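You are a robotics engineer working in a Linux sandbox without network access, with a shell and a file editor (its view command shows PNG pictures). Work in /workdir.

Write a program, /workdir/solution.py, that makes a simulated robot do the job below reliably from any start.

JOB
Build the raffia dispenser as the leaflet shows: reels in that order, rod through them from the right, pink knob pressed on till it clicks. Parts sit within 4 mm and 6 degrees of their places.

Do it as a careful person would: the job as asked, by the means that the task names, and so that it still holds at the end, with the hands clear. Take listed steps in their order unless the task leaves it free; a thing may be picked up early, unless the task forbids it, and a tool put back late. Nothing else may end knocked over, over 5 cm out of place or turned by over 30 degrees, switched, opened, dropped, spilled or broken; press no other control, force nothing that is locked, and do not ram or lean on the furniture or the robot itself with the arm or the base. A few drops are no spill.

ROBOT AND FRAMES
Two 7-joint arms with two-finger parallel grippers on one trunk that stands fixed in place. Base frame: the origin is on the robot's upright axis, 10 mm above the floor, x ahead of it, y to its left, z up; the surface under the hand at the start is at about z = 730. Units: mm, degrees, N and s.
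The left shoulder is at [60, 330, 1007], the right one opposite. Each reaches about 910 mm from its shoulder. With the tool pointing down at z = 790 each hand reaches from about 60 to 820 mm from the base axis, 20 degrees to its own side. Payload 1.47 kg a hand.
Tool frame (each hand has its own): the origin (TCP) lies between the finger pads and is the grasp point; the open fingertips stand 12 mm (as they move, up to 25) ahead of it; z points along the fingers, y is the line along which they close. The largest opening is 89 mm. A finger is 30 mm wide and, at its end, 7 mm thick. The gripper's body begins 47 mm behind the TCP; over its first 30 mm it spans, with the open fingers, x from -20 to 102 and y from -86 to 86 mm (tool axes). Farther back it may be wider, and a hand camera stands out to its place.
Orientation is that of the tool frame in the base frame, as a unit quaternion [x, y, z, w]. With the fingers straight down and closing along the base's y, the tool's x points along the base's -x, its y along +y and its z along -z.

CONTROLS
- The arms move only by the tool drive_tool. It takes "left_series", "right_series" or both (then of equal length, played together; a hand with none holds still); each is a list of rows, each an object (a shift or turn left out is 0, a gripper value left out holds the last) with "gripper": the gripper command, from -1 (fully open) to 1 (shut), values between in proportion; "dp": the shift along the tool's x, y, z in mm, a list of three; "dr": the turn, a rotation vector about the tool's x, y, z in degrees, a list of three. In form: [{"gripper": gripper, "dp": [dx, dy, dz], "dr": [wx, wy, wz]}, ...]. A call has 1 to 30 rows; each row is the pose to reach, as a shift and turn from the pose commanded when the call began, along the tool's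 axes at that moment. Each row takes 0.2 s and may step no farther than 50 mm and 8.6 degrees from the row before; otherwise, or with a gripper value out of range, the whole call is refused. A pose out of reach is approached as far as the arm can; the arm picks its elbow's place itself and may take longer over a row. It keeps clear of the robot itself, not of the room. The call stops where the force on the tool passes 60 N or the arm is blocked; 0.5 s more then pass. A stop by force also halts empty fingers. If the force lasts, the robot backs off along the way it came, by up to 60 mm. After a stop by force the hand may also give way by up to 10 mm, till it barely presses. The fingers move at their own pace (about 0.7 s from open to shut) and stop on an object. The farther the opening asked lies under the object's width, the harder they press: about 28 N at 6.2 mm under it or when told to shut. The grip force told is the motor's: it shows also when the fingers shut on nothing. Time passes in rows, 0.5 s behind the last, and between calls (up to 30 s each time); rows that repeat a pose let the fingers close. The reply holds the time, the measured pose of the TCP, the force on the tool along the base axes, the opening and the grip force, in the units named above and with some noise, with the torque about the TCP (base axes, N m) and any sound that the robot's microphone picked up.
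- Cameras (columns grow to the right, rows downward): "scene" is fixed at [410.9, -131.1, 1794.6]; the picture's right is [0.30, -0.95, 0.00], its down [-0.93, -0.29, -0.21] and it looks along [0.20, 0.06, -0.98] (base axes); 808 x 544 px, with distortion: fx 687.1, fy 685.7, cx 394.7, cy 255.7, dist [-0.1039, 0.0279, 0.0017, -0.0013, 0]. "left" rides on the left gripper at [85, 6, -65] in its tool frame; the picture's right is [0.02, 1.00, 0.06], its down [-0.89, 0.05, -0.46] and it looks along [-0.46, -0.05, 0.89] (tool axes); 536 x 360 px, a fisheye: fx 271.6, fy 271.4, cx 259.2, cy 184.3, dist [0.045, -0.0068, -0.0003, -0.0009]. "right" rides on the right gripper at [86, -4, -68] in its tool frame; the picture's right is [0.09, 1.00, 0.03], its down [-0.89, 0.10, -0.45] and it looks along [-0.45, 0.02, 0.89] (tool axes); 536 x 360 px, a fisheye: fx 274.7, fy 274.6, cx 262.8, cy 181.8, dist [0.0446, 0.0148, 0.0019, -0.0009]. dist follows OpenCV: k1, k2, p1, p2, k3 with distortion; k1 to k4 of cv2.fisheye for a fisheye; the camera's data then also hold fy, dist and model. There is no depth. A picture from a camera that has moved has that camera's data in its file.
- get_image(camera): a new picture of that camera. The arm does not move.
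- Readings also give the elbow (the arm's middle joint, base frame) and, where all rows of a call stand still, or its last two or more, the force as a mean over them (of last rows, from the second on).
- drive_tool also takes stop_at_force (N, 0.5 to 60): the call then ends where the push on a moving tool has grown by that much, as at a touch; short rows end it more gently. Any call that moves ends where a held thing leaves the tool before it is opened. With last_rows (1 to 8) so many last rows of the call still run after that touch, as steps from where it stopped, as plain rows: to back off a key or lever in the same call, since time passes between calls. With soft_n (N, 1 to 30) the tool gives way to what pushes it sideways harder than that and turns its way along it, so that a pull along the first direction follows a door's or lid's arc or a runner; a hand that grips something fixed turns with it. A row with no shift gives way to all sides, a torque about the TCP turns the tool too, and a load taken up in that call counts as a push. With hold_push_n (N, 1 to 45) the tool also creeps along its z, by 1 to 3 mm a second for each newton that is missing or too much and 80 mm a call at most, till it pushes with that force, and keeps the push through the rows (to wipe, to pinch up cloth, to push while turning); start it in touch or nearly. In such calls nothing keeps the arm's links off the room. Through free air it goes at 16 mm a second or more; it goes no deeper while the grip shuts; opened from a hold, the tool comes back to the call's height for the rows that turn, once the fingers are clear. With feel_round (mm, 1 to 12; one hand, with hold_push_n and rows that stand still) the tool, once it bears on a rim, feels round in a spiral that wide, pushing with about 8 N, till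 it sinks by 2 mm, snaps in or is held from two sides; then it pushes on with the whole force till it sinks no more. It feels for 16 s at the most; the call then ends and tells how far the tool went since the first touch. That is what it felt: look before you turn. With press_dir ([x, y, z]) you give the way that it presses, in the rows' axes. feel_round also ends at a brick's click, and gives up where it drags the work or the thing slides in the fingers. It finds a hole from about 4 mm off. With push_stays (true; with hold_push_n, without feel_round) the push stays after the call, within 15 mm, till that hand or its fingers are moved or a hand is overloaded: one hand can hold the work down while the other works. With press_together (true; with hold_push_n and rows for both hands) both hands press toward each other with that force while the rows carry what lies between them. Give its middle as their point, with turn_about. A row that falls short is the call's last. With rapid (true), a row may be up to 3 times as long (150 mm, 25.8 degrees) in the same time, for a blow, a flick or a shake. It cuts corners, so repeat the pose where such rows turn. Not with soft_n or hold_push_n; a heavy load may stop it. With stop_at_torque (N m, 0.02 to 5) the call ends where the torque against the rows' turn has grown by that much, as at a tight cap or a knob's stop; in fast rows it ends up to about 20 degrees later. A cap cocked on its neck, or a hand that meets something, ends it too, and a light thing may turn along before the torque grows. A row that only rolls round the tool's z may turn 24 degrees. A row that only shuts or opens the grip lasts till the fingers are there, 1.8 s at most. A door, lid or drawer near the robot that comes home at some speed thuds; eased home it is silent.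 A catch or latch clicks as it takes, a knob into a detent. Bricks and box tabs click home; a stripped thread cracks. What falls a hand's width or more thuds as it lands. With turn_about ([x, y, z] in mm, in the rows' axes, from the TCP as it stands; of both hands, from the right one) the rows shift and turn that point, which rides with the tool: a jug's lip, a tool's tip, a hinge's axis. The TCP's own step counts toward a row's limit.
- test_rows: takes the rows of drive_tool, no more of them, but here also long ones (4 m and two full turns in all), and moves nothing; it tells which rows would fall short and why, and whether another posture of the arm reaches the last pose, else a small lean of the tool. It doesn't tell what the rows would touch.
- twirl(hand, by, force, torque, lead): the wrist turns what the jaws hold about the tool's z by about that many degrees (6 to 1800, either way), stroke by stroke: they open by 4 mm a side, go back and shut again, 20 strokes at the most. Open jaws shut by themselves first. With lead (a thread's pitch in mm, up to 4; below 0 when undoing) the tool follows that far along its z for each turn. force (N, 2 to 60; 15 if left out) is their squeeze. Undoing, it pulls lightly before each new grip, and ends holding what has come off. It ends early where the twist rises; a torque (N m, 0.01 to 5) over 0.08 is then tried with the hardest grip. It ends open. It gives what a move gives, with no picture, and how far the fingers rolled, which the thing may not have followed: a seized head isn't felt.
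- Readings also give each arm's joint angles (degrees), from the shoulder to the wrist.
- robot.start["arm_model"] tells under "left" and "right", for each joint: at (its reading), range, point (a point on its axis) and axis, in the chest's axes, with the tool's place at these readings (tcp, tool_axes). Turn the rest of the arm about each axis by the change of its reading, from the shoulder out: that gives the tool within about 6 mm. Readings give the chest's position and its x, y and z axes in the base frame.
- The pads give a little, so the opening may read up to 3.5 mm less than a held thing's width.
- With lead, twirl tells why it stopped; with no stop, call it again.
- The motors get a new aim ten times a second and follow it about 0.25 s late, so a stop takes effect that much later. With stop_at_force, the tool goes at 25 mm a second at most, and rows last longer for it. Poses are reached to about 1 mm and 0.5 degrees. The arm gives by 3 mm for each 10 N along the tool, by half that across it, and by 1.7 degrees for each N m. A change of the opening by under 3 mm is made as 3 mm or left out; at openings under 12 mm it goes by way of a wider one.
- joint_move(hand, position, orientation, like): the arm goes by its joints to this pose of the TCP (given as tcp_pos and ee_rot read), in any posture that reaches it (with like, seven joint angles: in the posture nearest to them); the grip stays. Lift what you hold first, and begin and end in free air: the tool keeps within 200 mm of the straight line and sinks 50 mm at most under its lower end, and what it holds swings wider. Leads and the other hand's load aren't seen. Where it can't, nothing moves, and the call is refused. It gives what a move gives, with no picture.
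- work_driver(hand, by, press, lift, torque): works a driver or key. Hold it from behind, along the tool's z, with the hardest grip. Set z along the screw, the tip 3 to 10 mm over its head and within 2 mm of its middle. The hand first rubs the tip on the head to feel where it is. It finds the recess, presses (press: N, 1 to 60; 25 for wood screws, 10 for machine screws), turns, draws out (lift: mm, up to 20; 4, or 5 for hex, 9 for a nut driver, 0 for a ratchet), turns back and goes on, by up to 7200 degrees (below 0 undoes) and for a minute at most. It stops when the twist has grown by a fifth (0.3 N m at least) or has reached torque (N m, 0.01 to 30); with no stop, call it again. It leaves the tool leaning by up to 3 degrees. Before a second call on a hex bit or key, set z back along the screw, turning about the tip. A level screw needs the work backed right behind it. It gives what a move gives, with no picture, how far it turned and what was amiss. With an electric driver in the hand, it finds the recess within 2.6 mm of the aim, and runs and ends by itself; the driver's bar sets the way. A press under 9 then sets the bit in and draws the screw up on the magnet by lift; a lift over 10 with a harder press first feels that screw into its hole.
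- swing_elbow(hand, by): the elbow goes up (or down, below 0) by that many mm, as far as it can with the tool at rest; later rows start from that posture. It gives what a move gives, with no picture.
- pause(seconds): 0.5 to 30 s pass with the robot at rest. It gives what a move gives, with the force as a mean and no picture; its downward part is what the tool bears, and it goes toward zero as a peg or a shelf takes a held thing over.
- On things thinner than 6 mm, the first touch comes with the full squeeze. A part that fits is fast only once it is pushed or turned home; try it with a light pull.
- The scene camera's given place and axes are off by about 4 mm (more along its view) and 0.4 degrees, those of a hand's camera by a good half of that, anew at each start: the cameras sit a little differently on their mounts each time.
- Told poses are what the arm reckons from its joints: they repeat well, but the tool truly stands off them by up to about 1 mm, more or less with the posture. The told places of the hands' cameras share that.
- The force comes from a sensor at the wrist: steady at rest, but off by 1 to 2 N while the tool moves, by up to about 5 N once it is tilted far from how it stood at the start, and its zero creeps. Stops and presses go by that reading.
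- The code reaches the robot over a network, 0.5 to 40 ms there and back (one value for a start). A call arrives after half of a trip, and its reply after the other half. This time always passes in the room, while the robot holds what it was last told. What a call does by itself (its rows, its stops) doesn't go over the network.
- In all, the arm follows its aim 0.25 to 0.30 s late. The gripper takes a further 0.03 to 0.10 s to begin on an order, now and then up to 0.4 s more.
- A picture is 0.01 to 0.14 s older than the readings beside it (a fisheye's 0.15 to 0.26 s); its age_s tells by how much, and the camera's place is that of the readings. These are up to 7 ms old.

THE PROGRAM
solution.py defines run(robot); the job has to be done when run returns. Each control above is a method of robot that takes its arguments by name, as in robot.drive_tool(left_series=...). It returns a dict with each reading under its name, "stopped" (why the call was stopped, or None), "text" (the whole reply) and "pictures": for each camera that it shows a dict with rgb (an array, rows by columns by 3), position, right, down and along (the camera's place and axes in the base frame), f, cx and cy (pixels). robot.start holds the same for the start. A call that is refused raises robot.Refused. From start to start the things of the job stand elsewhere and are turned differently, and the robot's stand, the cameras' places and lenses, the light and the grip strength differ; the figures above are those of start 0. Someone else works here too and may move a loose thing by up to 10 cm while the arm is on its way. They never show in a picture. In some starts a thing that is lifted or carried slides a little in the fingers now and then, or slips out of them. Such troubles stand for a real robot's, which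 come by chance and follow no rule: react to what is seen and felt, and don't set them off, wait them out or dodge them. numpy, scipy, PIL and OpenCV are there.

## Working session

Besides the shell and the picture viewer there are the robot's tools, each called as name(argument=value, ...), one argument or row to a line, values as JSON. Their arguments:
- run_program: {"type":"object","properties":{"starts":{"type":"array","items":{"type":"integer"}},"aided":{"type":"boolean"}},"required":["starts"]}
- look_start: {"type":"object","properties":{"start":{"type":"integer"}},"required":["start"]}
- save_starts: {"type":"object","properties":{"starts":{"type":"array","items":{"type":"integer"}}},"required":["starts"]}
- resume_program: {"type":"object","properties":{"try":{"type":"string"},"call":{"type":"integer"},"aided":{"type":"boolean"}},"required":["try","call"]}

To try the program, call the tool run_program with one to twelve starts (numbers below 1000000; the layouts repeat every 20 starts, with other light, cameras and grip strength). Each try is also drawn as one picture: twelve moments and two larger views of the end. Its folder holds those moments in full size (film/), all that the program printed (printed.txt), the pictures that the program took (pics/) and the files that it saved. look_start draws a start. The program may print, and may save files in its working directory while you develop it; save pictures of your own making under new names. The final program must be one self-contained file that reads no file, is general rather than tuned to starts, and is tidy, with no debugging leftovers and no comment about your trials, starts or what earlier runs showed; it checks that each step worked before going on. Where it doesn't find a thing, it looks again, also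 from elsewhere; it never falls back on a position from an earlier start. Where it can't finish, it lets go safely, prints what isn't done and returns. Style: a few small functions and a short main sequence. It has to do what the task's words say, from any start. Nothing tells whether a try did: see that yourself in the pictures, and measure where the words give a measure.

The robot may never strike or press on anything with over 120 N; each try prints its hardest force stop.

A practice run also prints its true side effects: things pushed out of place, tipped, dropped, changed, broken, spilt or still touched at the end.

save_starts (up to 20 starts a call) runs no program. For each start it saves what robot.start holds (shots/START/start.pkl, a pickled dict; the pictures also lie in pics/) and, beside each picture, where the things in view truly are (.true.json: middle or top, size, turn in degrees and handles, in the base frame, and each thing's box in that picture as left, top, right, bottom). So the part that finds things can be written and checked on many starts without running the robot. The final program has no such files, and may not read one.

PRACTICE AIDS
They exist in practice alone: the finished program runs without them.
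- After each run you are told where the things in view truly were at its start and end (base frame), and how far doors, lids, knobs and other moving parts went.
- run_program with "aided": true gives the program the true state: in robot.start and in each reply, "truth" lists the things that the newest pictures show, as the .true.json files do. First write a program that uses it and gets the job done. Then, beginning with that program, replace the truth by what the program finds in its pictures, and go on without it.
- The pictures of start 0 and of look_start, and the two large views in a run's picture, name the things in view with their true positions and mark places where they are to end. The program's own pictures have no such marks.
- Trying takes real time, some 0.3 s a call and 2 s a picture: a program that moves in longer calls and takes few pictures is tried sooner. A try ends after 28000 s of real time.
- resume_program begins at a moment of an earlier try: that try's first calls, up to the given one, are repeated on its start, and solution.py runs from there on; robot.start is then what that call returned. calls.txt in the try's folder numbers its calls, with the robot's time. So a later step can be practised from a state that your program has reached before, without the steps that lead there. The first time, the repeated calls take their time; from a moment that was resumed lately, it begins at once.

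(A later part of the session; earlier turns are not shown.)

View /workdir/dev/a.png

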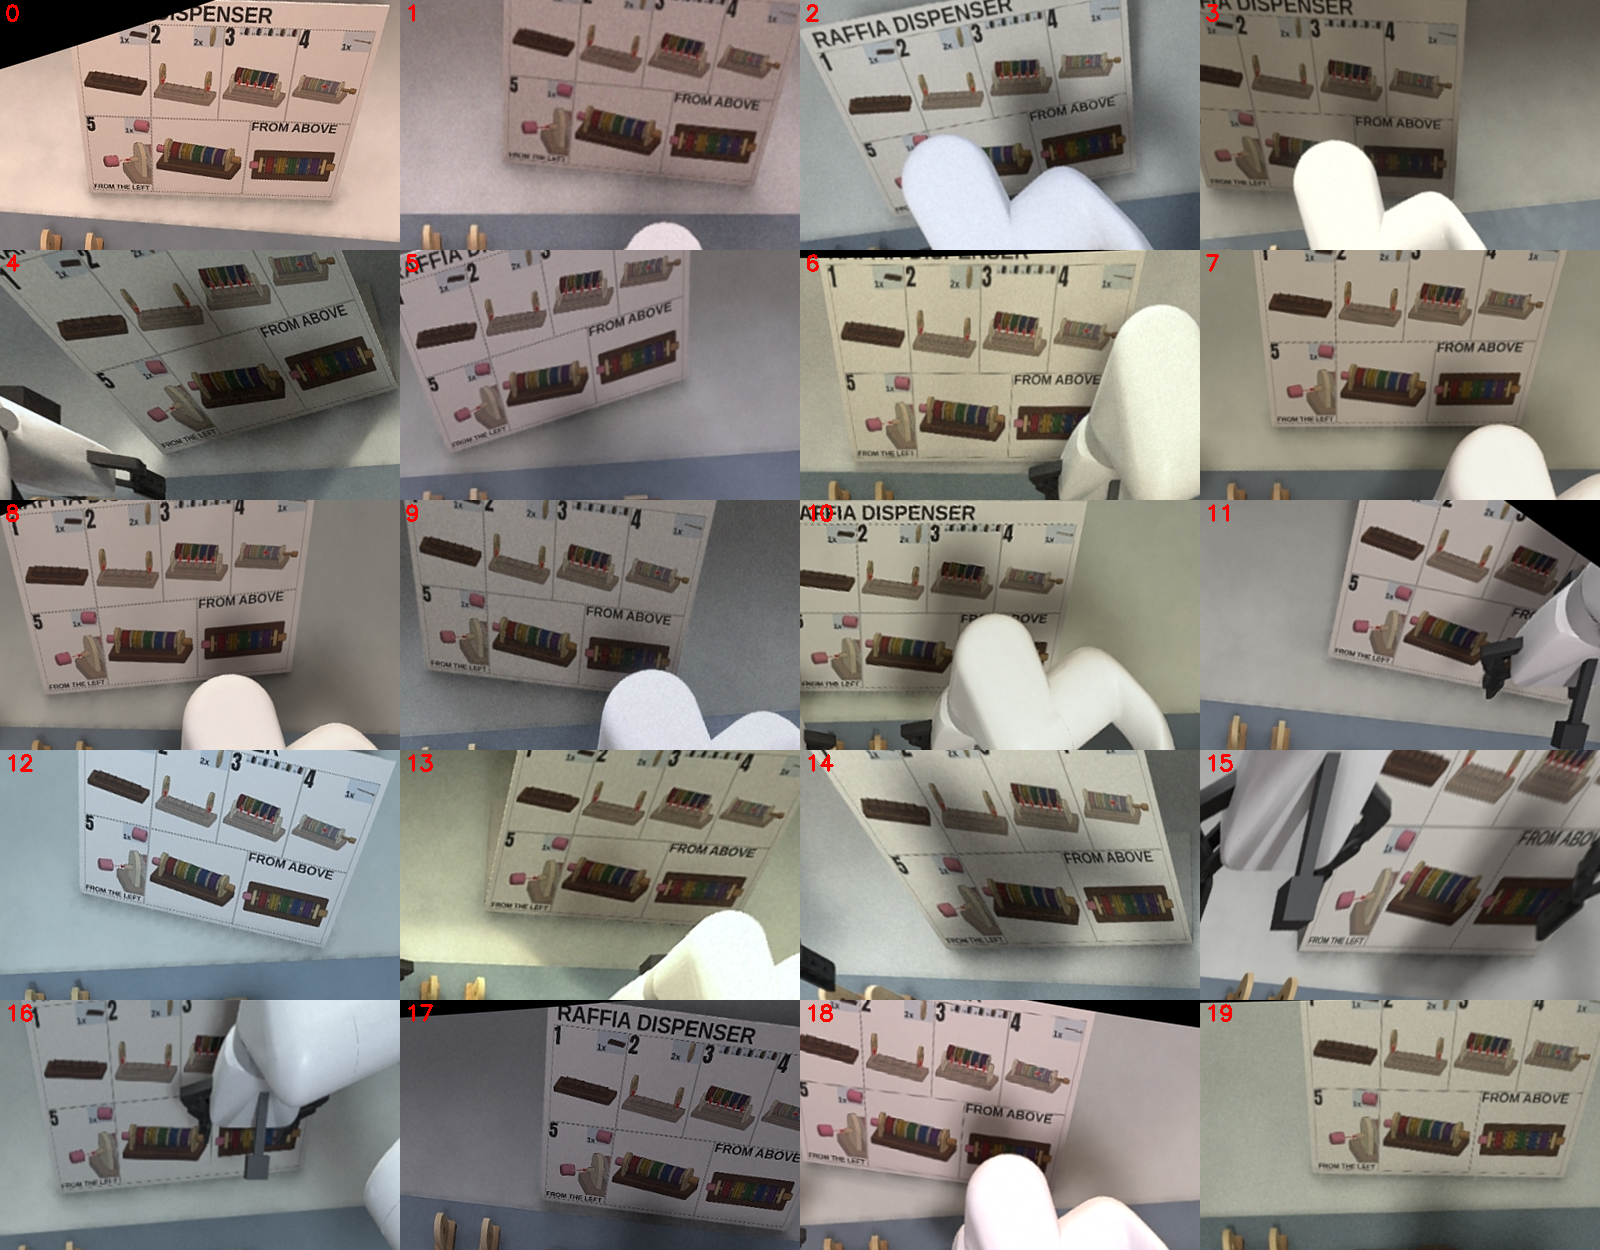

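```bash
cd /workdir; cat > solution.py <<'E'
import numpy as np, pickle, os, sys
from scipy.spatial.transform import Rotation as Rot
DOWN=Rot.from_quat([0,1,0,0])
class Hand:
    def __init__(s,robot,side):
        s.robot,s.side=robot,side; s.take(robot.start)
    def take(s,r):
        s.r=r; s.p=np.array(r[s.side+'_tcp_pos']); s.R=Rot.from_quat(r[s.side+'_ee_rot']); return r
    def go(s,p,R,grip=None,step=40,**kw):
        dp=s.R.inv().apply(np.array(p)-s.p); dr=(s.R.inv()*R).as_rotvec(degrees=True)
        n=int(max(np.linalg.norm(dp)/step,np.linalg.norm(dr)/8))+1
        rows=[dict(dp=list(dp*k/n),dr=list(dr*k/n)) for k in range(1,n+1)]
        rows.append(dict(rows[-1]))
        if grip is not None:
            for r in rows: r['gripper']=grip
        r=s.take(s.robot.drive_tool(**{s.side+'_series':rows},**kw))
        print(s.side,'t',r['clock'],'err',np.round(s.p-p,1),np.round((s.R*R.inv()).as_rotvec(degrees=True),2),r['stopped'],r[s.side+'_joint angles'],r[s.side+'_opening'],list(r['pictures']))
        return r
def run(robot):
    print(os.getcwd(),os.path.exists('/workdir/dev'))
    T=robot.start['truth']; print(T)
    T=T['things'] if isinstance(T,dict) else T
    b=[x for x in T if 'board' in x['name']][0]
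    B=Rot.from_euler('z',b['yaw']+90,degrees=True); o=np.array(b['centre']); sc=b['size'][0]/800
    def P(x,y,z): return o+B.apply([x*sc,y*sc,z])
    def O(yaw=0,lean=0,side=0): return B*Rot.from_euler('x',side,degrees=True)*Rot.from_euler('y',-lean,degrees=True)*Rot.from_euler('z',yaw,degrees=True)*DOWN
    R,L=Hand(robot,'right'),Hand(robot,'left')
    log=[]
    def shot(h,p,Q,**k):
        r=h.go(p,Q,**k)
        if h.side not in r['pictures']: r=robot.get_image(camera=h.side)
        log.append({k:v for k,v in r.items()})
        return r
    r=shot(R,P(20,0,150),O()); print(R.r['text']); print(r['text'])
    shot(R,P(40,0,70),O())
    shot(R,P(38,-60,70),O(90))
    shot(R,P(38,60,70),O(90))
    shot(R,P(-80,-150,70),O(90))
    shot(R,P(-80,-300,70),O(90))
    shot(R,P(-80,30,70),O(90))
    shot(R,P(-80,30,50),O(90,0,30))
    shot(R,P(-80,30,110),O(90,0,0))
    shot(R,P(80,120,100),O(90,0,30))
    shot(R,P(-60,-250,150),O(0))
    shot(R,P(-60,-250,60),O(0))
    R.go(P(-60,-250,200),O(0))
    shot(L,P(-60,150,160),O())
    shot(L,P(-60,100,80),O())
    shot(L,P(-80,60,80),O(-90))
    shot(L,P(-80,240,90),O(-90))
    shot(L,P(80,300,110),O(-90))
    shot(L,P(80,225,110),O(0))
    shot(L,P(0,225,200),O(0),grip=0)
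    shot(L,P(0,225,200),O(0),grip=1)
    pickle.dump(log,open('log.pkl','wb'))
E
```

```text
(no output)
```

run_program(
  starts=[2],
  aided=true,
)

```text
start 2: the program ran to its end; ended at 32 s after 41 calls; force stops 0; side effects: none; picture: runs/002_start2/film.png
truly, at the start (base frame, mm): dispenser upright middle [526.0, 21.0, 787.0], turned -173.0 degrees; dispenser upright middle [518.0, 93.0, 787.0], turned -173.0 degrees; red raffia reel middle [357.0, 50.0, 776.0], turned -54.0 degrees; yellow raffia reel middle [371.0, -65.0, 776.0], turned -55.0 degrees; green raffia reel middle [344.0, 165.0, 776.0], turned -53.0 degrees; blue raffia reel middle [364.0, -7.0, 776.0], turned -54.0 degrees; purple raffia reel middle [351.0, 108.0, 776.0], turned -53.0 degrees; dispenser rod middle [414.0, -442.0, 766.0], turned -38.0 degrees; end knob middle [377.0, -120.0, 761.0], turned -85.0 degrees; dispenser base middle [505.0, -176.0, 765.0], turned -83.0 degrees; raffia dispenser project board middle [467.0, -180.0, 751.0], turned -83.0 degrees; raffia dispenser leaflet middle [749.0, -176.0, 871.0], turned -80.0 degrees; yellow t-shirt middle [543.0, 389.0, 773.0], its own corners (two of the hem, then the upper outer ends) [[486.0, 357.0, 739.0], [531.0, 410.0, 739.0], [649.0, 390.0, 739.0], [572.0, 353.0, 739.0]], the middle of its top edge [561.0, 369.0, 815.0], 17% lying open
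truly, at the end (base frame, mm): dispenser upright middle [526.0, 21.0, 787.0], turned -173.0 degrees; dispenser upright middle [518.0, 93.0, 787.0], turned -173.0 degrees; red raffia reel middle [357.0, 50.0, 776.0], turned -54.0 degrees; yellow raffia reel middle [371.0, -65.0, 776.0], turned -55.0 degrees; green raffia reel middle [344.0, 165.0, 776.0], turned -53.0 degrees; blue raffia reel middle [364.0, -7.0, 776.0], turned -54.0 degrees; purple raffia reel middle [351.0, 108.0, 776.0], turned -53.0 degrees; dispenser rod middle [414.0, -442.0, 766.0], turned -38.0 degrees; end knob middle [377.0, -120.0, 761.0], turned -85.0 degrees; dispenser base middle [505.0, -176.0, 765.0], turned -83.0 degrees; raffia dispenser project board middle [467.0, -180.0, 751.0], turned -83.0 degrees; raffia dispenser leaflet middle [749.0, -176.0, 871.0], turned -80.0 degrees; yellow t-shirt middle [543.0, 389.0, 773.0], its own corners (two of the hem, then the upper outer ends) [[486.0, 357.0, 739.0], [531.0, 410.0, 739.0], [649.0, 390.0, 739.0], [572.0, 353.0, 739.0]], the middle of its top edge [561.0, 369.0, 815.0], 17% lying open
's z of: [340.0, -50.0]
chest position: [0.0, 0.1, 1006.9]
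chest axes: [[1.0, 0.0001, 0.0], [-0.0001, 1.0, 0.0], [0.0, 0.0, 1.0]]
taken
right t 3.1 err [-0.   0.6 -0.4] [-0.12  0.11  0.45] None [133.0, -36.0, -109.5, 123.7, -44.5, 52.4, -137.0] 88.8 []
right t 5.4 err [-1.8 25.4  0.2] [  0.32   0.18 -37.51] None [122.1, -89.9, -81.0, 121.5, -85.0, 97.3, -175.5] 88.8 []
right t 6.2 err [ 12.2 -93.9   0.2] [  0.24   0.1  -37.1 ] None [123.6, -96.5, -77.8, 121.4, -89.0, 103.6, -175.4] 88.8 []
right t 7.0 err [105.2 131.9   0.2] [  0.15   0.17 -37.1 ] None [123.6, -96.4, -77.8, 121.4, -89.0, 103.6, -175.4] 88.8 []
right t 7.8 err [8.650e+01 2.828e+02 1.000e-01] [  0.15   0.17 -37.1 ] None [123.6, -96.4, -77.8, 121.4, -89.0, 103.6, -175.4] 88.8 []
right t 8.6 err [126.4 -48.5   0.2] [  0.24   0.1  -37.1 ] None [124.3, -99.5, -76.2, 121.6, -90.9, 106.5, -175.3] 88.8 []
right t 9.4 err [126.6 -48.9  20.2] [-29.75   6.28 -36.19] None [124.3, -99.4, -76.3, 121.6, -90.9, 106.4, -175.2] 88.8 []
right t 10.2 err [125.2 -49.3 -40. ] [  0.15   0.17 -37.1 ] None [123.4, -96.4, -77.8, 121.9, -88.9, 103.6, -175.2] 88.8 []
right t 11.0 err [ -24.8 -159.3  -30.2] [-29.83   6.2  -36.21] None [123.2, -95.6, -78.3, 121.9, -88.4, 102.7, -175.1] 88.8 []
right t 13.2 err [ 0.3 -0.1 -0.8] [0.23 0.01 0.11] None [86.9, -95.8, -64.9, 131.2, -77.2, 112.4, -147.7] 88.8 []
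right t 14.6 err [-0.  -0.3  0. ] [0.23 0.01 0.22] None [81.1, -98.1, -79.1, 136.7, -87.5, 103.3, -149.9] 88.8 []
right t 16.2 err [0.2 1.4 0.6] [-0.34 -0.02  0.11] None [88.1, -88.0, -60.1, 126.7, -69.7, 112.5, -147.7] 88.8 []
left t 18.6 err [ 0.   0.2 -0.1] [ 0.11  0.01 -0.  ] None [80.2, 9.1, -33.3, 117.2, 6.1, 55.4, -129.3] 88.8 []
left t 20.0 err [ 0.6  0.2 -0.1] [ 0.11  0.12 -0.  ] None [80.1, 25.4, -31.5, 111.4, 17.6, 48.1, -133.8] 88.8 []
left t 23.2 err [0.2 0.2 0.2] [-0.09  0.08  0.06] None [1.3, 51.4, 68.6, 102.0, -52.9, 65.8, -175.4] 88.8 []
left t 25.0 err [-0.9 -0.5  0.2] [-0.24 -0.1   0.06] None [-43.6, 55.6, 94.3, 135.1, -61.8, 68.9, -175.4] 88.8 []
left t 26.2 err [-96.9 -51.  -12.8] [-0.31 -0.18  0.13] None [-37.7, 103.3, 109.6, 127.4, -89.1, 113.3, -175.3] 88.8 []
left t 29.4 err [-0.2 -0.5  0.1] [ 0.34  0.02 -0.35] None [-27.9, 94.0, 107.5, 103.8, -89.7, 108.3, -98.1] 88.8 []
left t 31.0 err [-0.3 -0.2 -1.1] [ 0.13 -0.22 -0.12] None [-27.1, 88.3, 117.2, 110.9, -78.1, 114.7, -86.3] 44.6 []
left t 32.0 err [0.1 0.3 0.3] [-0.25  0.33  0.34] None [-27.3, 88.4, 117.3, 110.6, -77.7, 114.6, -86.2] 0.0 []
```

```bash
cd /workdir; ls runs/002_start2 runs/002_start2/pics runs/002_start2/film | tr '\n' ' '; head -c 300 runs/002_start2/printed.txt; echo; sed -n 3,32p runs/002_start2/printed.txt | cut -c1-300; head -5 runs/002_start2/calls.txt | cut -c1-200; cat > dev/mont.py <<'E'
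import sys,glob
from PIL import Image, ImageDraw
def mont(files,out,cols=3,scale=1):
    ims=[Image.open(f).convert('RGB') for f in files]
    w,h=[int(v*scale) for v in ims[0].size]
    W=Image.new('RGB',(w*cols,h*((len(ims)+cols-1)//cols)))
    for i,(im,f) in enumerate(zip(ims,files)):
        im=im.resize((w,h),Image.LANCZOS); ImageDraw.Draw(im).text((3,3),f.split('/')[-1],fill=(255,0,0)); W.paste(im,(i%cols*w,i//cols*h))
    W.save(out)
if __name__=='__main__': mont(sys.argv[3:],'/workdir/dev/a.png',int(sys.argv[1]),float(sys.argv[2]))
E
python3 dev/mont.py 3 1 $(ls runs/002_start2/pics/*.png | grep -v 000_ | sed -n '1,3p;11,21p' | grep -v 017_ | grep -v 011_)
```

```text
runs/002_start2: calls.txt film film.png log.pkl pics printed.txt solution.py  runs/002_start2/film: 00_0s.png 01_5s.png 02_5s.png 03_11s.png 04_11s.png 05_16s.png 06_16s.png 07_23s.png 08_23s.png 09_29s.png 10_29s.png 11_32s.png  runs/002_start2/pics: 000_left.json 000_left.png 000_right.json 000_right.png 000_scene.json 000_scene.png 002_right.json 002_right.png 004_right.json 004_right.png 007_right.json 007_right.png 009_right.json 009_right.png 011_right.json 011_right.png 013_right.json 013_right.png 015_right.json 015_right.png 017_right.json 017_right.png 019_right.json 019_right.png 022_right.json 022_right.png 024_right.json 024_right.png 026_right.json 026_right.png 030_left.json 030_left.png 032_left.json 032_left.png 035_left.json 035_left.png 037_left.json 037_left.png 039_left.json 039_left.png 042_left.json 042_left.png 044_left.json 044_left.png 046_left.json 046_left.png /workdir/runs/002_start2 True
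[{'name': 'dispenser upright', 'centre': [526.0, 21.0, 787.0], 'size': [46.0, 10.0, 72.0], 'yaw': -173.0, 'tilt': 0, 'foot_top_z': [751.0, 823.0]}, {'name': 'dispenser upright', 'centre': [518.0, 93.0, 787.0], 'size': [46.0, 10.0, 72.0], 'yaw': -173.0, 'tilt': 0, 'foot_
right t 1.7 err [-0.6 -0.7 -0.1] [-0.11 -0.12 -0.23] None [116.2, -29.4, -89.7, 124.9, -34.5, 60.2, -141.4] 88.8 []
clock: 1.7
left_tcp_pos: [406.5, 221.9, 1079.0]
left_ee_rot: [0.0, 1.0, 0.001, 0.0]
left_force: [-0.1, -0.1, 0.0]
left_torque: [0.02, -0.01, -0.01]
left_opening: 88.8
left_gripper_force: 0.1
left_joint angles: [70.5, -31.5, -39.7, 119.6, -19.7, 85.9, -143.3]
left_elbow: [51.9, 453.0, 1277.9]
right_tcp_pos: [486.5, -178.2, 900.9]
right_ee_rot: [-0.059, 0.998, -0.001, 0.001]
right_force: [0.5, -0.2, 0.2]
right_torque: [0.01, 0.08, 0.01]
right_opening: 88.8
right_gripper_force: 0.1
right_joint angles: [116.2, -29.4, -89.7, 124.9, -34.5, 60.2, -141.4]
right_elbow: [171.0, -435.1, 1263.0]
right joints allow a turn about the tool's z of: [340.0, -50.0]
chest position: [0.0, 0.1, 1006.9]
chest axes: [[1.0, 0.0001, 0.0], [-0.0001, 1.0, 0.0], [0.0, 0.0, 1.0]]
taken
right t 3.1 err [-0.   0.6 -0.4] [-0.12  0.11  0.45] None [133.0, -36.0, -109.5, 123.7, -44.5, 52.4, -137.0] 88.8 []
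right t 5.4 err [-1.8 25.4  0.2] [  0.32   0.18 -37.51] None [122.1, -89.9, -81.0, 121.5, -85.0, 97.3, -175.5] 88.8 []
right t 6.2 err [ 12.2 -93.9   0.2] [  0.24   0.1  -37.1 ] None [123.6, -96.5, -77.8, 121.4, -89.0, 103.6, -175.4] 88.8 []
right t 7.0 err [105.2 131.9   0.2] [  0.15   0.17 -37.1 ] None [123.6, -96.4, -77.8, 121.4, -89.0, 103.6, -175.4] 88.8 []
right t 7.8 err [8.650e+01 2.828e+02 1.000e-01] [  0.15   0.17 -37.1 ] None [123.6, -96.4, -77.8, 121.4, -89.0, 103.6, -175.4] 88.8 []
right t 8.6 err [126.4 -48.5   0.2] [  0.24   0.1  -37.1 ] None [124.3, -99.5, -76.2, 121.6, -90.9, 106.5, -175.3] 88.8 []
right t 9.4 err [126.6 -48.9  20.2] [-29.75   6.28 -36.19] None [124.3, -99.4, -76.3, 121.6, -90.9, 106.4, -175.2] 88.8 []
right t 10.2 err [125.2 -49.3 -40. ] [  0.15   0.17 -37.1 ] None [123.4, -96.4, -77.8, 121.9, -88.9, 103.6, -175.2] 88.8 []
1 1.7 s drive_tool
2 1.7 s get_image
3 3.1 s drive_tool
4 3.1 s get_image
5 5.4 s drive_tool
```

View /workdir/dev/a.png

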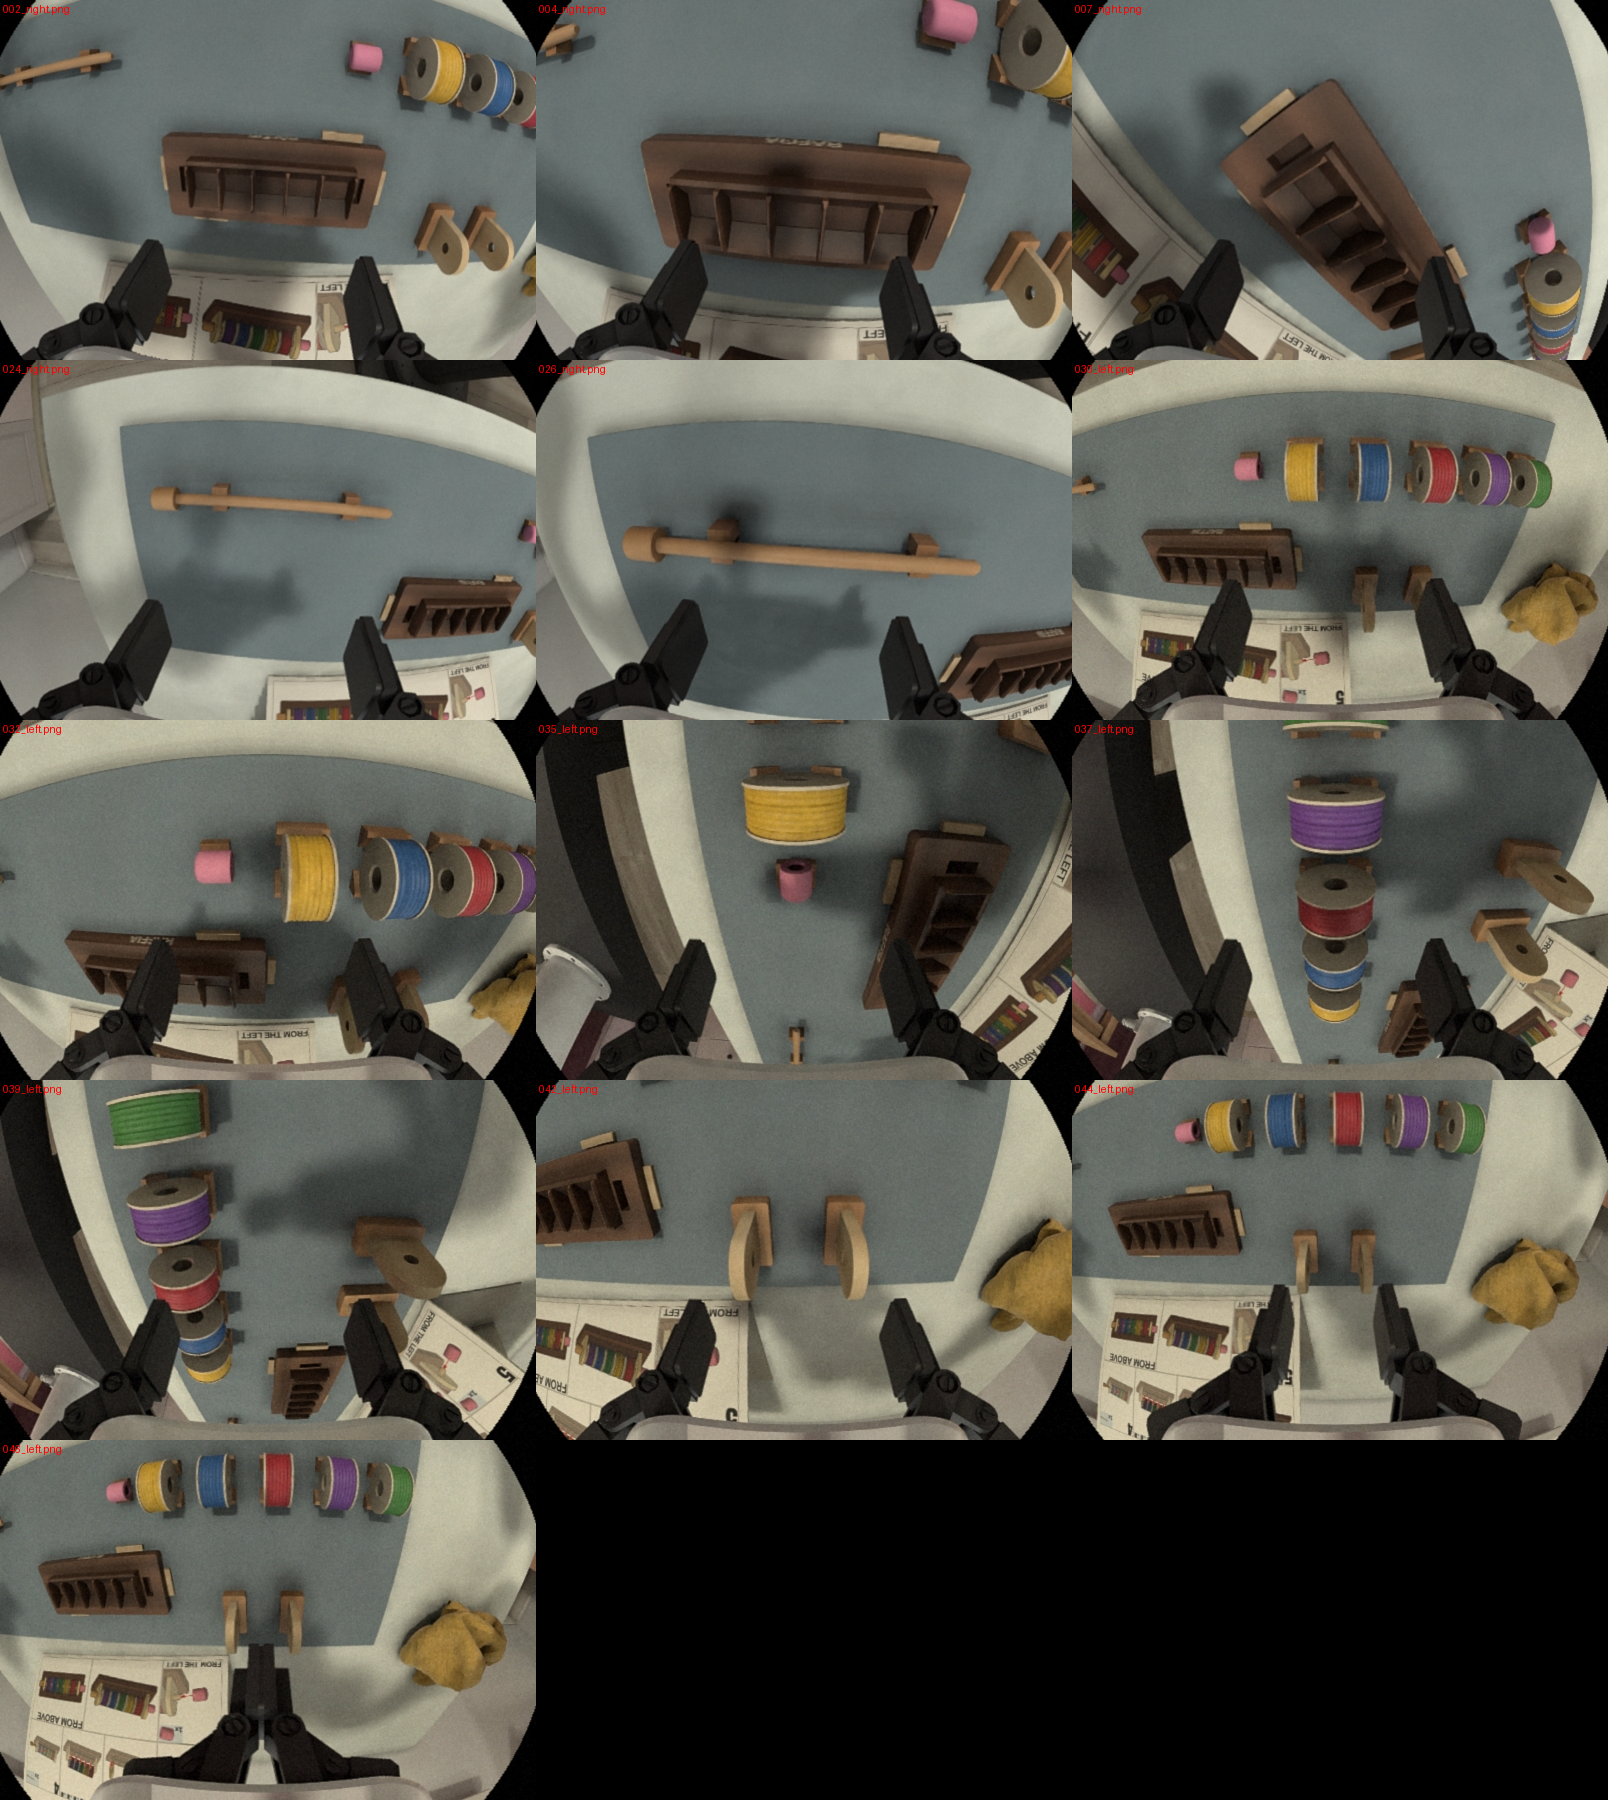

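```bash
cd /workdir/dev; python3 -c "
from cam import *
def z(f,box,k,g=0.6):
    im=Image.open('../runs/002_start2/pics/'+f).convert('RGB').crop(box); im=im.resize((im.width*k,im.height*k),Image.BICUBIC)
    return Image.fromarray((255*(np.array(im)/255.)**g).astype(np.uint8))
W=Image.new('RGB',(1600,1400))
W.paste(z('004_right.png',(100,120,500,290),4),(0,0))
W.paste(z('007_right.png',(140,70,380,250),4),(0,680))
W.paste(z('004_right.png',(376,170,536,350),4),(960,680))
W.save('a.png')"
```

```text
(no output)
```

View /workdir/dev/a.png

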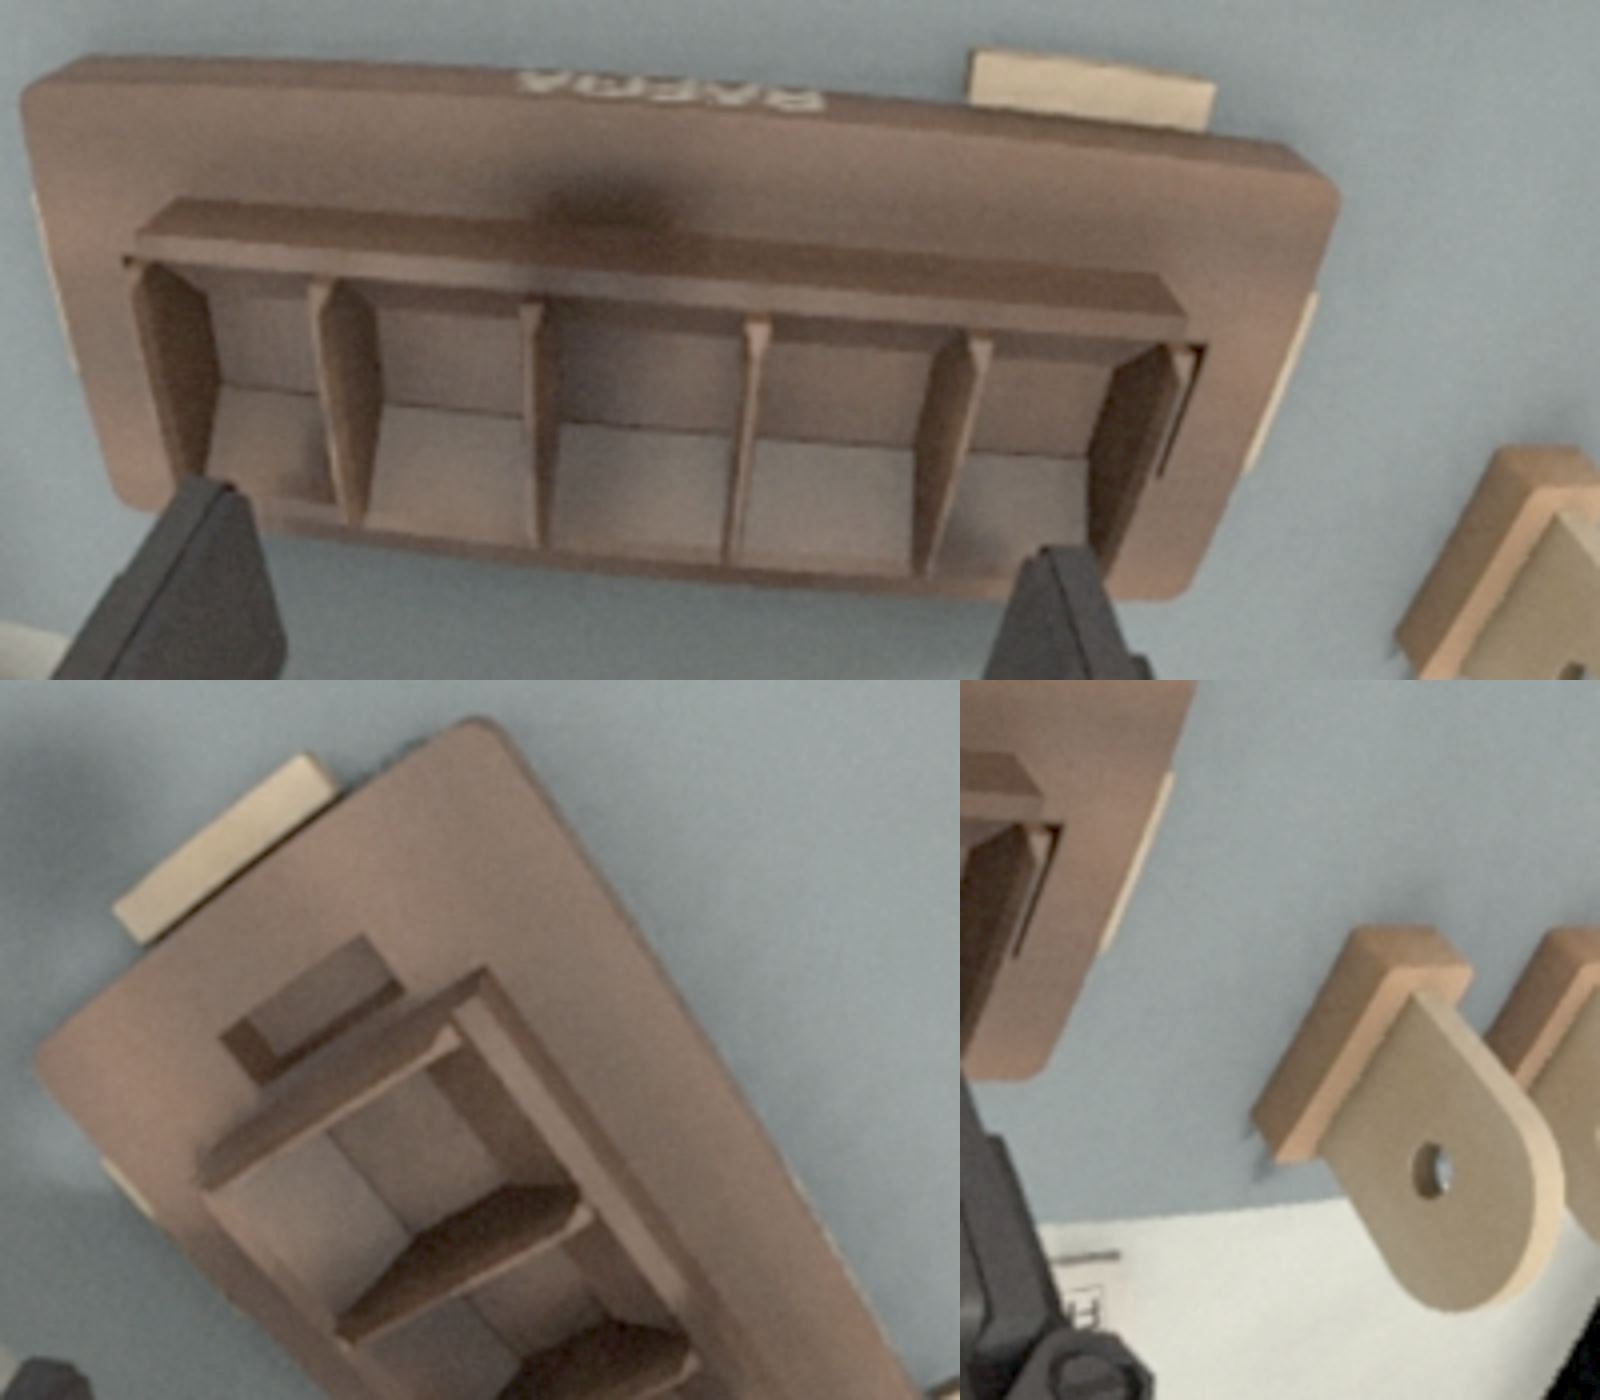

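View /workdir/runs/002_start2/film.png

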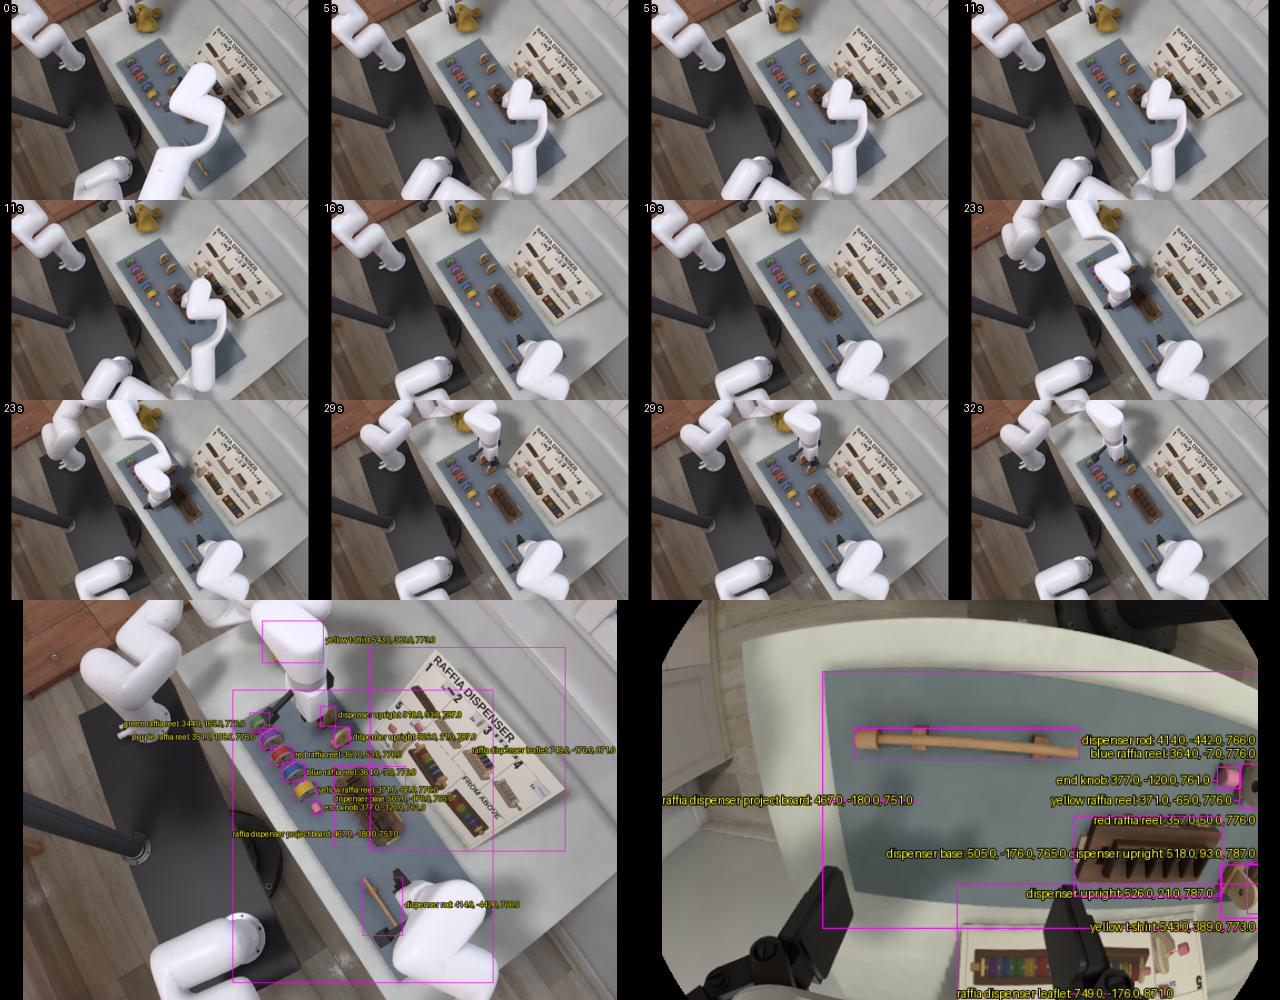

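```bash
cd /workdir; cat > dev/lib0.py <<'E'
import numpy as np, pickle
from scipy.spatial.transform import Rotation as Rot
DOWN=Rot.from_quat([0,1,0,0])
class Hand:
    def __init__(s,robot,side):
        s.robot,s.side=robot,side; s.take(robot.start); s.cp,s.cR=s.p,s.R
    def take(s,r):
        s.r=r; s.p=np.array(r[s.side+'_tcp_pos']); s.R=Rot.from_quat(r[s.side+'_ee_rot']); return r
    def go(s,p,R=None,grip=None,step=40,hold=1,**kw):
        R=s.cR if R is None else R
        dp=s.cR.inv().apply(np.array(p)-s.cp); dr=(s.cR.inv()*R).as_rotvec(degrees=True)
        n=int(max(np.linalg.norm(dp)/step,np.linalg.norm(dr)/8))+1
        rows=[dict(dp=list(dp*k/n),dr=list(dr*k/n)) for k in range(1,n+1)]
        rows+=[dict(rows[-1]) for _ in range(hold)]
        if grip is not None:
            for r in rows: r['gripper']=grip
        r=s.take(s.robot.drive_tool(**{s.side+'_series':rows},**kw))
        s.cp,s.cR=(np.array(p),R) if not r['stopped'] else (s.p,s.R)
        print(s.side,'t',r['clock'],'err',np.round(s.p-p,1),np.round((s.R*R.inv()).as_rotvec(degrees=True),2),r['stopped'],np.round(r[s.side+'_joint angles']),r[s.side+'_opening'],r[s.side+'_force'])
        return r
def frame(robot):
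    T=robot.start['truth']
    b=[x for x in T if 'board' in x['name']][0]
    B=Rot.from_euler('z',b['yaw']+90,degrees=True); o=np.array(b['centre']); sc=b['size'][0]/800
    def P(x,y,z): return o+B.apply([x*sc,y*sc,z])
    def O(yaw=0,lean=0,side=0): return B*Rot.from_euler('x',side,degrees=True)*Rot.from_euler('y',-lean,degrees=True)*Rot.from_euler('z',yaw,degrees=True)*DOWN
    return P,O
E
cat > solution.py <<'E'
import sys; sys.path.insert(0,'/workdir/dev')
from lib0 import *
def run(robot):
    P,O=frame(robot)
    R,L=Hand(robot,'right'),Hand(robot,'left')
    log=[]
    def shot(h,p,Q,tag,**k):
        h.go(p,Q,hold=2,**k); r=robot.get_image(camera=h.side); log.append(dict(r,tag=tag,side=h.side))
    L.go([350,450,1050])
    shot(R,P(20,0,150),O(),'base')
    p=P(20,0,150)
    for d in ([0,0,0],[.3,0,0],[.6,0,0],[.6,.3,0],[0,0,0],[0,0,-.5],[0,0,-5],[0,0,0]):
        R.go(p+d)
    print(robot.pause(seconds=2)['text'])
    shot(R,P(70,0,70),O(),'base')
    shot(R,P(30,0,90),O(0,25),'base')
    shot(R,P(60,70,70),O(),'base')
    shot(R,P(60,-70,70),O(),'base')
    shot(R,P(-50,-170,40),O(),'rod')
    shot(R,P(-50,-320,40),O(),'rod')
    shot(R,P(-90,-250,70),O(0,25),'rod')
    shot(R,P(-81,-190,50),O(-90),'rod')
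    R.go(P(-40,-190,90))
    shot(R,P(38,-100,70),O(-90),'base')
    shot(R,P(38,30,70),O(-90),'base')
    shot(R,P(38,75,70),O(-90,0,-15),'base')
    shot(R,P(-81,40,50),O(-90),'knob')
    R.go(P(-81,40,100))
    shot(R,P(-81,120,80),O(-90),'reel')
    shot(R,P(-81,340,80),O(-90,0,-15),'reel')
    R.go(P(-81,330,120))
    shot(R,P(81,290,100),O(-90,0,-20),'up')
    shot(R,P(81,200,110),O(-90),'up')
    shot(R,P(70,190,110),O(-180),'up')
    shot(R,P(-100,90,80),O(-180),'reel')
    shot(R,P(10,0,80),O(-180),'base')
    shot(R,P(38,-50,70),O(-270),'base')
    shot(R,P(38,-110,60),O(-270,0,25),'base')
    shot(R,P(-81,40,80),O(-270,0,25),'knob')
    shot(R,P(81,150,100),O(-270,0,20),'up')
    R.go(P(0,-200,120),O(-180))
    R.go(P(0,-200,120),O(-90))
    for g in (-1,-.5,0,.5,1): shot(R,P(10,-260,50),O(-90),'finger',grip=g)
    R.go(P(10,-200,130),O(0),grip=0)
    shot(R,P(81,190.5,120),O(0),'up')
    shot(R,P(81,190.5,66),O(0),'up')
    shot(R,P(81,190.5,66),O(0),'up',grip=1)
    R.go(P(81,190.5,90),step=5)
    shot(R,P(81,190.5,140),O(0),'held')
    shot(R,P(20,100,200),O(0),'held')
    L.go(P(-20,330,200),O(-30))
    shot(L,P(0,215,160),O(-60,0,-50),'held')
    shot(L,P(0,170,130),O(-60,0,-60),'held')
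    pickle.dump(log,open('log.pkl','wb'))
E
```

```text
(no output)
```

run_program(
  starts=[2],
  aided=true,
)

```text
start 2: the program ran to its end; ended at 96 s after 90 calls; force stops 0; side effects: rr rod on the floor; rr post0 is still touched; picture: runs/003_start2/film.png
truly, at the start (base frame, mm): dispenser upright middle [526.0, 21.0, 787.0], turned -173.0 degrees; dispenser upright middle [518.0, 93.0, 787.0], turned -173.0 degrees; red raffia reel middle [357.0, 50.0, 776.0], turned -54.0 degrees; yellow raffia reel middle [371.0, -65.0, 776.0], turned -55.0 degrees; green raffia reel middle [344.0, 165.0, 776.0], turned -53.0 degrees; blue raffia reel middle [364.0, -7.0, 776.0], turned -54.0 degrees; purple raffia reel middle [351.0, 108.0, 776.0], turned -53.0 degrees; dispenser rod middle [414.0, -442.0, 766.0], turned -38.0 degrees; end knob middle [377.0, -120.0, 761.0], turned -85.0 degrees; dispenser base middle [505.0, -176.0, 765.0], turned -83.0 degrees; raffia dispenser project board middle [467.0, -180.0, 751.0], turned -83.0 degrees; raffia dispenser leaflet middle [749.0, -176.0, 871.0], turned -80.0 degrees; yellow t-shirt middle [543.0, 389.0, 773.0], its own corners (two of the hem, then the upper outer ends) [[486.0, 357.0, 739.0], [531.0, 410.0, 739.0], [649.0, 390.0, 739.0], [572.0, 353.0, 739.0]], the middle of its top edge [561.0, 369.0, 815.0], 17% lying open
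truly, at the end (base frame, mm): dispenser upright middle [488.0, -73.0, 920.0], turned -172.0 degrees; dispenser upright middle [525.0, 104.0, 787.0], turned -172.0 degrees; red raffia reel middle [366.0, 57.0, 776.0], turned 8.0 degrees; yellow raffia reel middle [382.0, -58.0, 776.0], turned 12.0 degrees; green raffia reel middle [350.0, 172.0, 776.0], turned -171.0 degrees; blue raffia reel middle [374.0, 0.0, 776.0], turned 10.0 degrees; purple raffia reel middle [358.0, 115.0, 776.0], turned -163.0 degrees; dispenser rod middle [-203.0, -586.0, 6.0], turned -71.0 degrees; end knob middle [390.0, -113.0, 761.0], turned -104.0 degrees; raffia dispenser project board middle [481.0, -170.0, 751.0], turned -82.0 degrees; dispenser base middle [519.0, -165.0, 765.0], turned -82.0 degrees; raffia dispenser leaflet middle [749.0, -176.0, 871.0], turned -80.0 degrees; yellow t-shirt middle [543.0, 389.0, 773.0], its own corners (two of the hem, then the upper outer ends) [[486.0, 357.0, 739.0], [531.0, 410.0, 739.0], [649.0, 390.0, 739.0], [572.0, 353.0, 739.0]], the middle of its top edge [561.0, 369.0, 815.0], 17% lying open
-42.1] [ 7.35  0.95 -0.23] None [ 83. -87. -98. 131. -62.  69. 109.] 89.1 [2.9, 2.2, 3.9]
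right t 61.1 err [-65.3 -60.6 -25.4] [ 7.05  0.73 -0.11] None [ 72. -85. -94. 163. -69.  61. 131.] 88.8 [0.4, 0.0, -0.2]
right t 63.1 err [-63.8 -63.8 -11.2] [7.   0.84 0.  ] None [121. -79. -90. 129. -68.  60. 148.] 88.8 [0.2, -0.1, 0.1]
right t 66.3 err [-64.9 -64.5 -55.9] [7.05 1.12 0.12] None [ 75. -88. -82. 136. -76.  91.  24.] 88.8 [0.5, 0.2, 0.3]
right t 69.5 err [-64.9 -63.8 -55.9] [7.19 0.68 0.07] None [ 76. -94. -81. 136. -80.  96. -65.] 88.8 [0.4, -0.4, -0.1]
right t 71.1 err [-67.1 -41.6 -41.3] [6.79 1.8  0.39] None [ 76. -96. -88. 130. -87.  94. -71.] 90.1 [-15.0, 24.7, 46.5]
right t 72.5 err [-66.8 -41.8 -41.3] [6.64 1.79 0.48] None [ 76. -96. -89. 130. -87.  94. -71.] 90.1 [-15.5, 23.1, 46.0]
right t 73.7 err [-66.7 -41.9 -41.3] [6.64 1.79 0.48] None [ 76. -96. -89. 130. -87.  94. -71.] 90.1 [-15.1, 22.9, 46.5]
right t 74.9 err [-66.6 -42.  -41.4] [6.55 1.86 0.48] None [ 76. -96. -89. 130. -87.  94. -71.] 90.1 [-15.0, 23.1, 45.9]
right t 76.1 err [-66.6 -42.  -41.4] [6.55 1.86 0.48] None [ 76. -96. -89. 130. -87.  94. -71.] 90.1 [-14.6, 22.5, 46.1]
right t 77.4 err [ -61.4 -102.5 -109.5] [  3.33   6.   -74.46] stopped in row 4 (right hand): the held thing left the tool; the commanded pose is now the measured one [ 77. -95. -87. 130. -85.  95. -85.] 45.5 [0.5, -2.1, 13.5]
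right t 81.2 err [-8.9  2.9 -0.6] [0.54 0.49 0.57] None [ 163.  -82.  -81.   93.  -81.   98. -110.] 44.6 [0.5, -0.4, 0.0]
right t 82.6 err [-8.9  3.6 -1.4] [0.54 0.49 0.57] None [ 162.  -85.  -86.   95.  -84.   93. -110.] 44.6 [0.7, -0.3, 0.3]
right t 84.2 err [-9.9  6.2 -1.1] [1.23 0.53 1.03] None [ 162.  -86.  -86.   95.  -84.   93. -110.] 9.6 [0.7, 4.9, 0.1]
right t 86.0 err [-8.3  2.8 -1.3] [0.54 0.49 0.68] None [ 163.  -84.  -84.   94.  -83.   95. -110.] 9.6 [0.5, -0.2, -0.2]
right t 87.4 err [-8.8  2.8 -1.2] [0.54 0.49 0.68] None [ 164.  -80.  -80.   91.  -79.   99. -111.] 9.6 [0.3, 0.0, -0.2]
right t 89.2 err [-7.3  1.3 -2.1] [0.79 0.16 0.68] None [ 144.  -80.  -69.  110.  -72.  105. -109.] 9.6 [0.5, -0.1, -0.2]
left t 91.8 err [ 0.3 -0.1 -0.1] [ 0.31 -0.18  0.04] None [  88.  -25.  -54.  133.  -23.   64. -156.] 88.8 [0.5, 0.0, -0.2]
left t 94.3 err [ 0.7 -0.3 -0.5] [-0.18  0.15  0.07] None [ 114.  -67.  -93.  143.  -58.   21. -175.] 88.8 [1.7, -0.6, -1.1]
left t 95.7 err [ 0.  -0.1 -0.4] [-0.05  0.23  0.09] None [ 124.  -76. -106.  137.  -77.   10. -166.] 88.8 [2.2, -1.3, -1.3]
```

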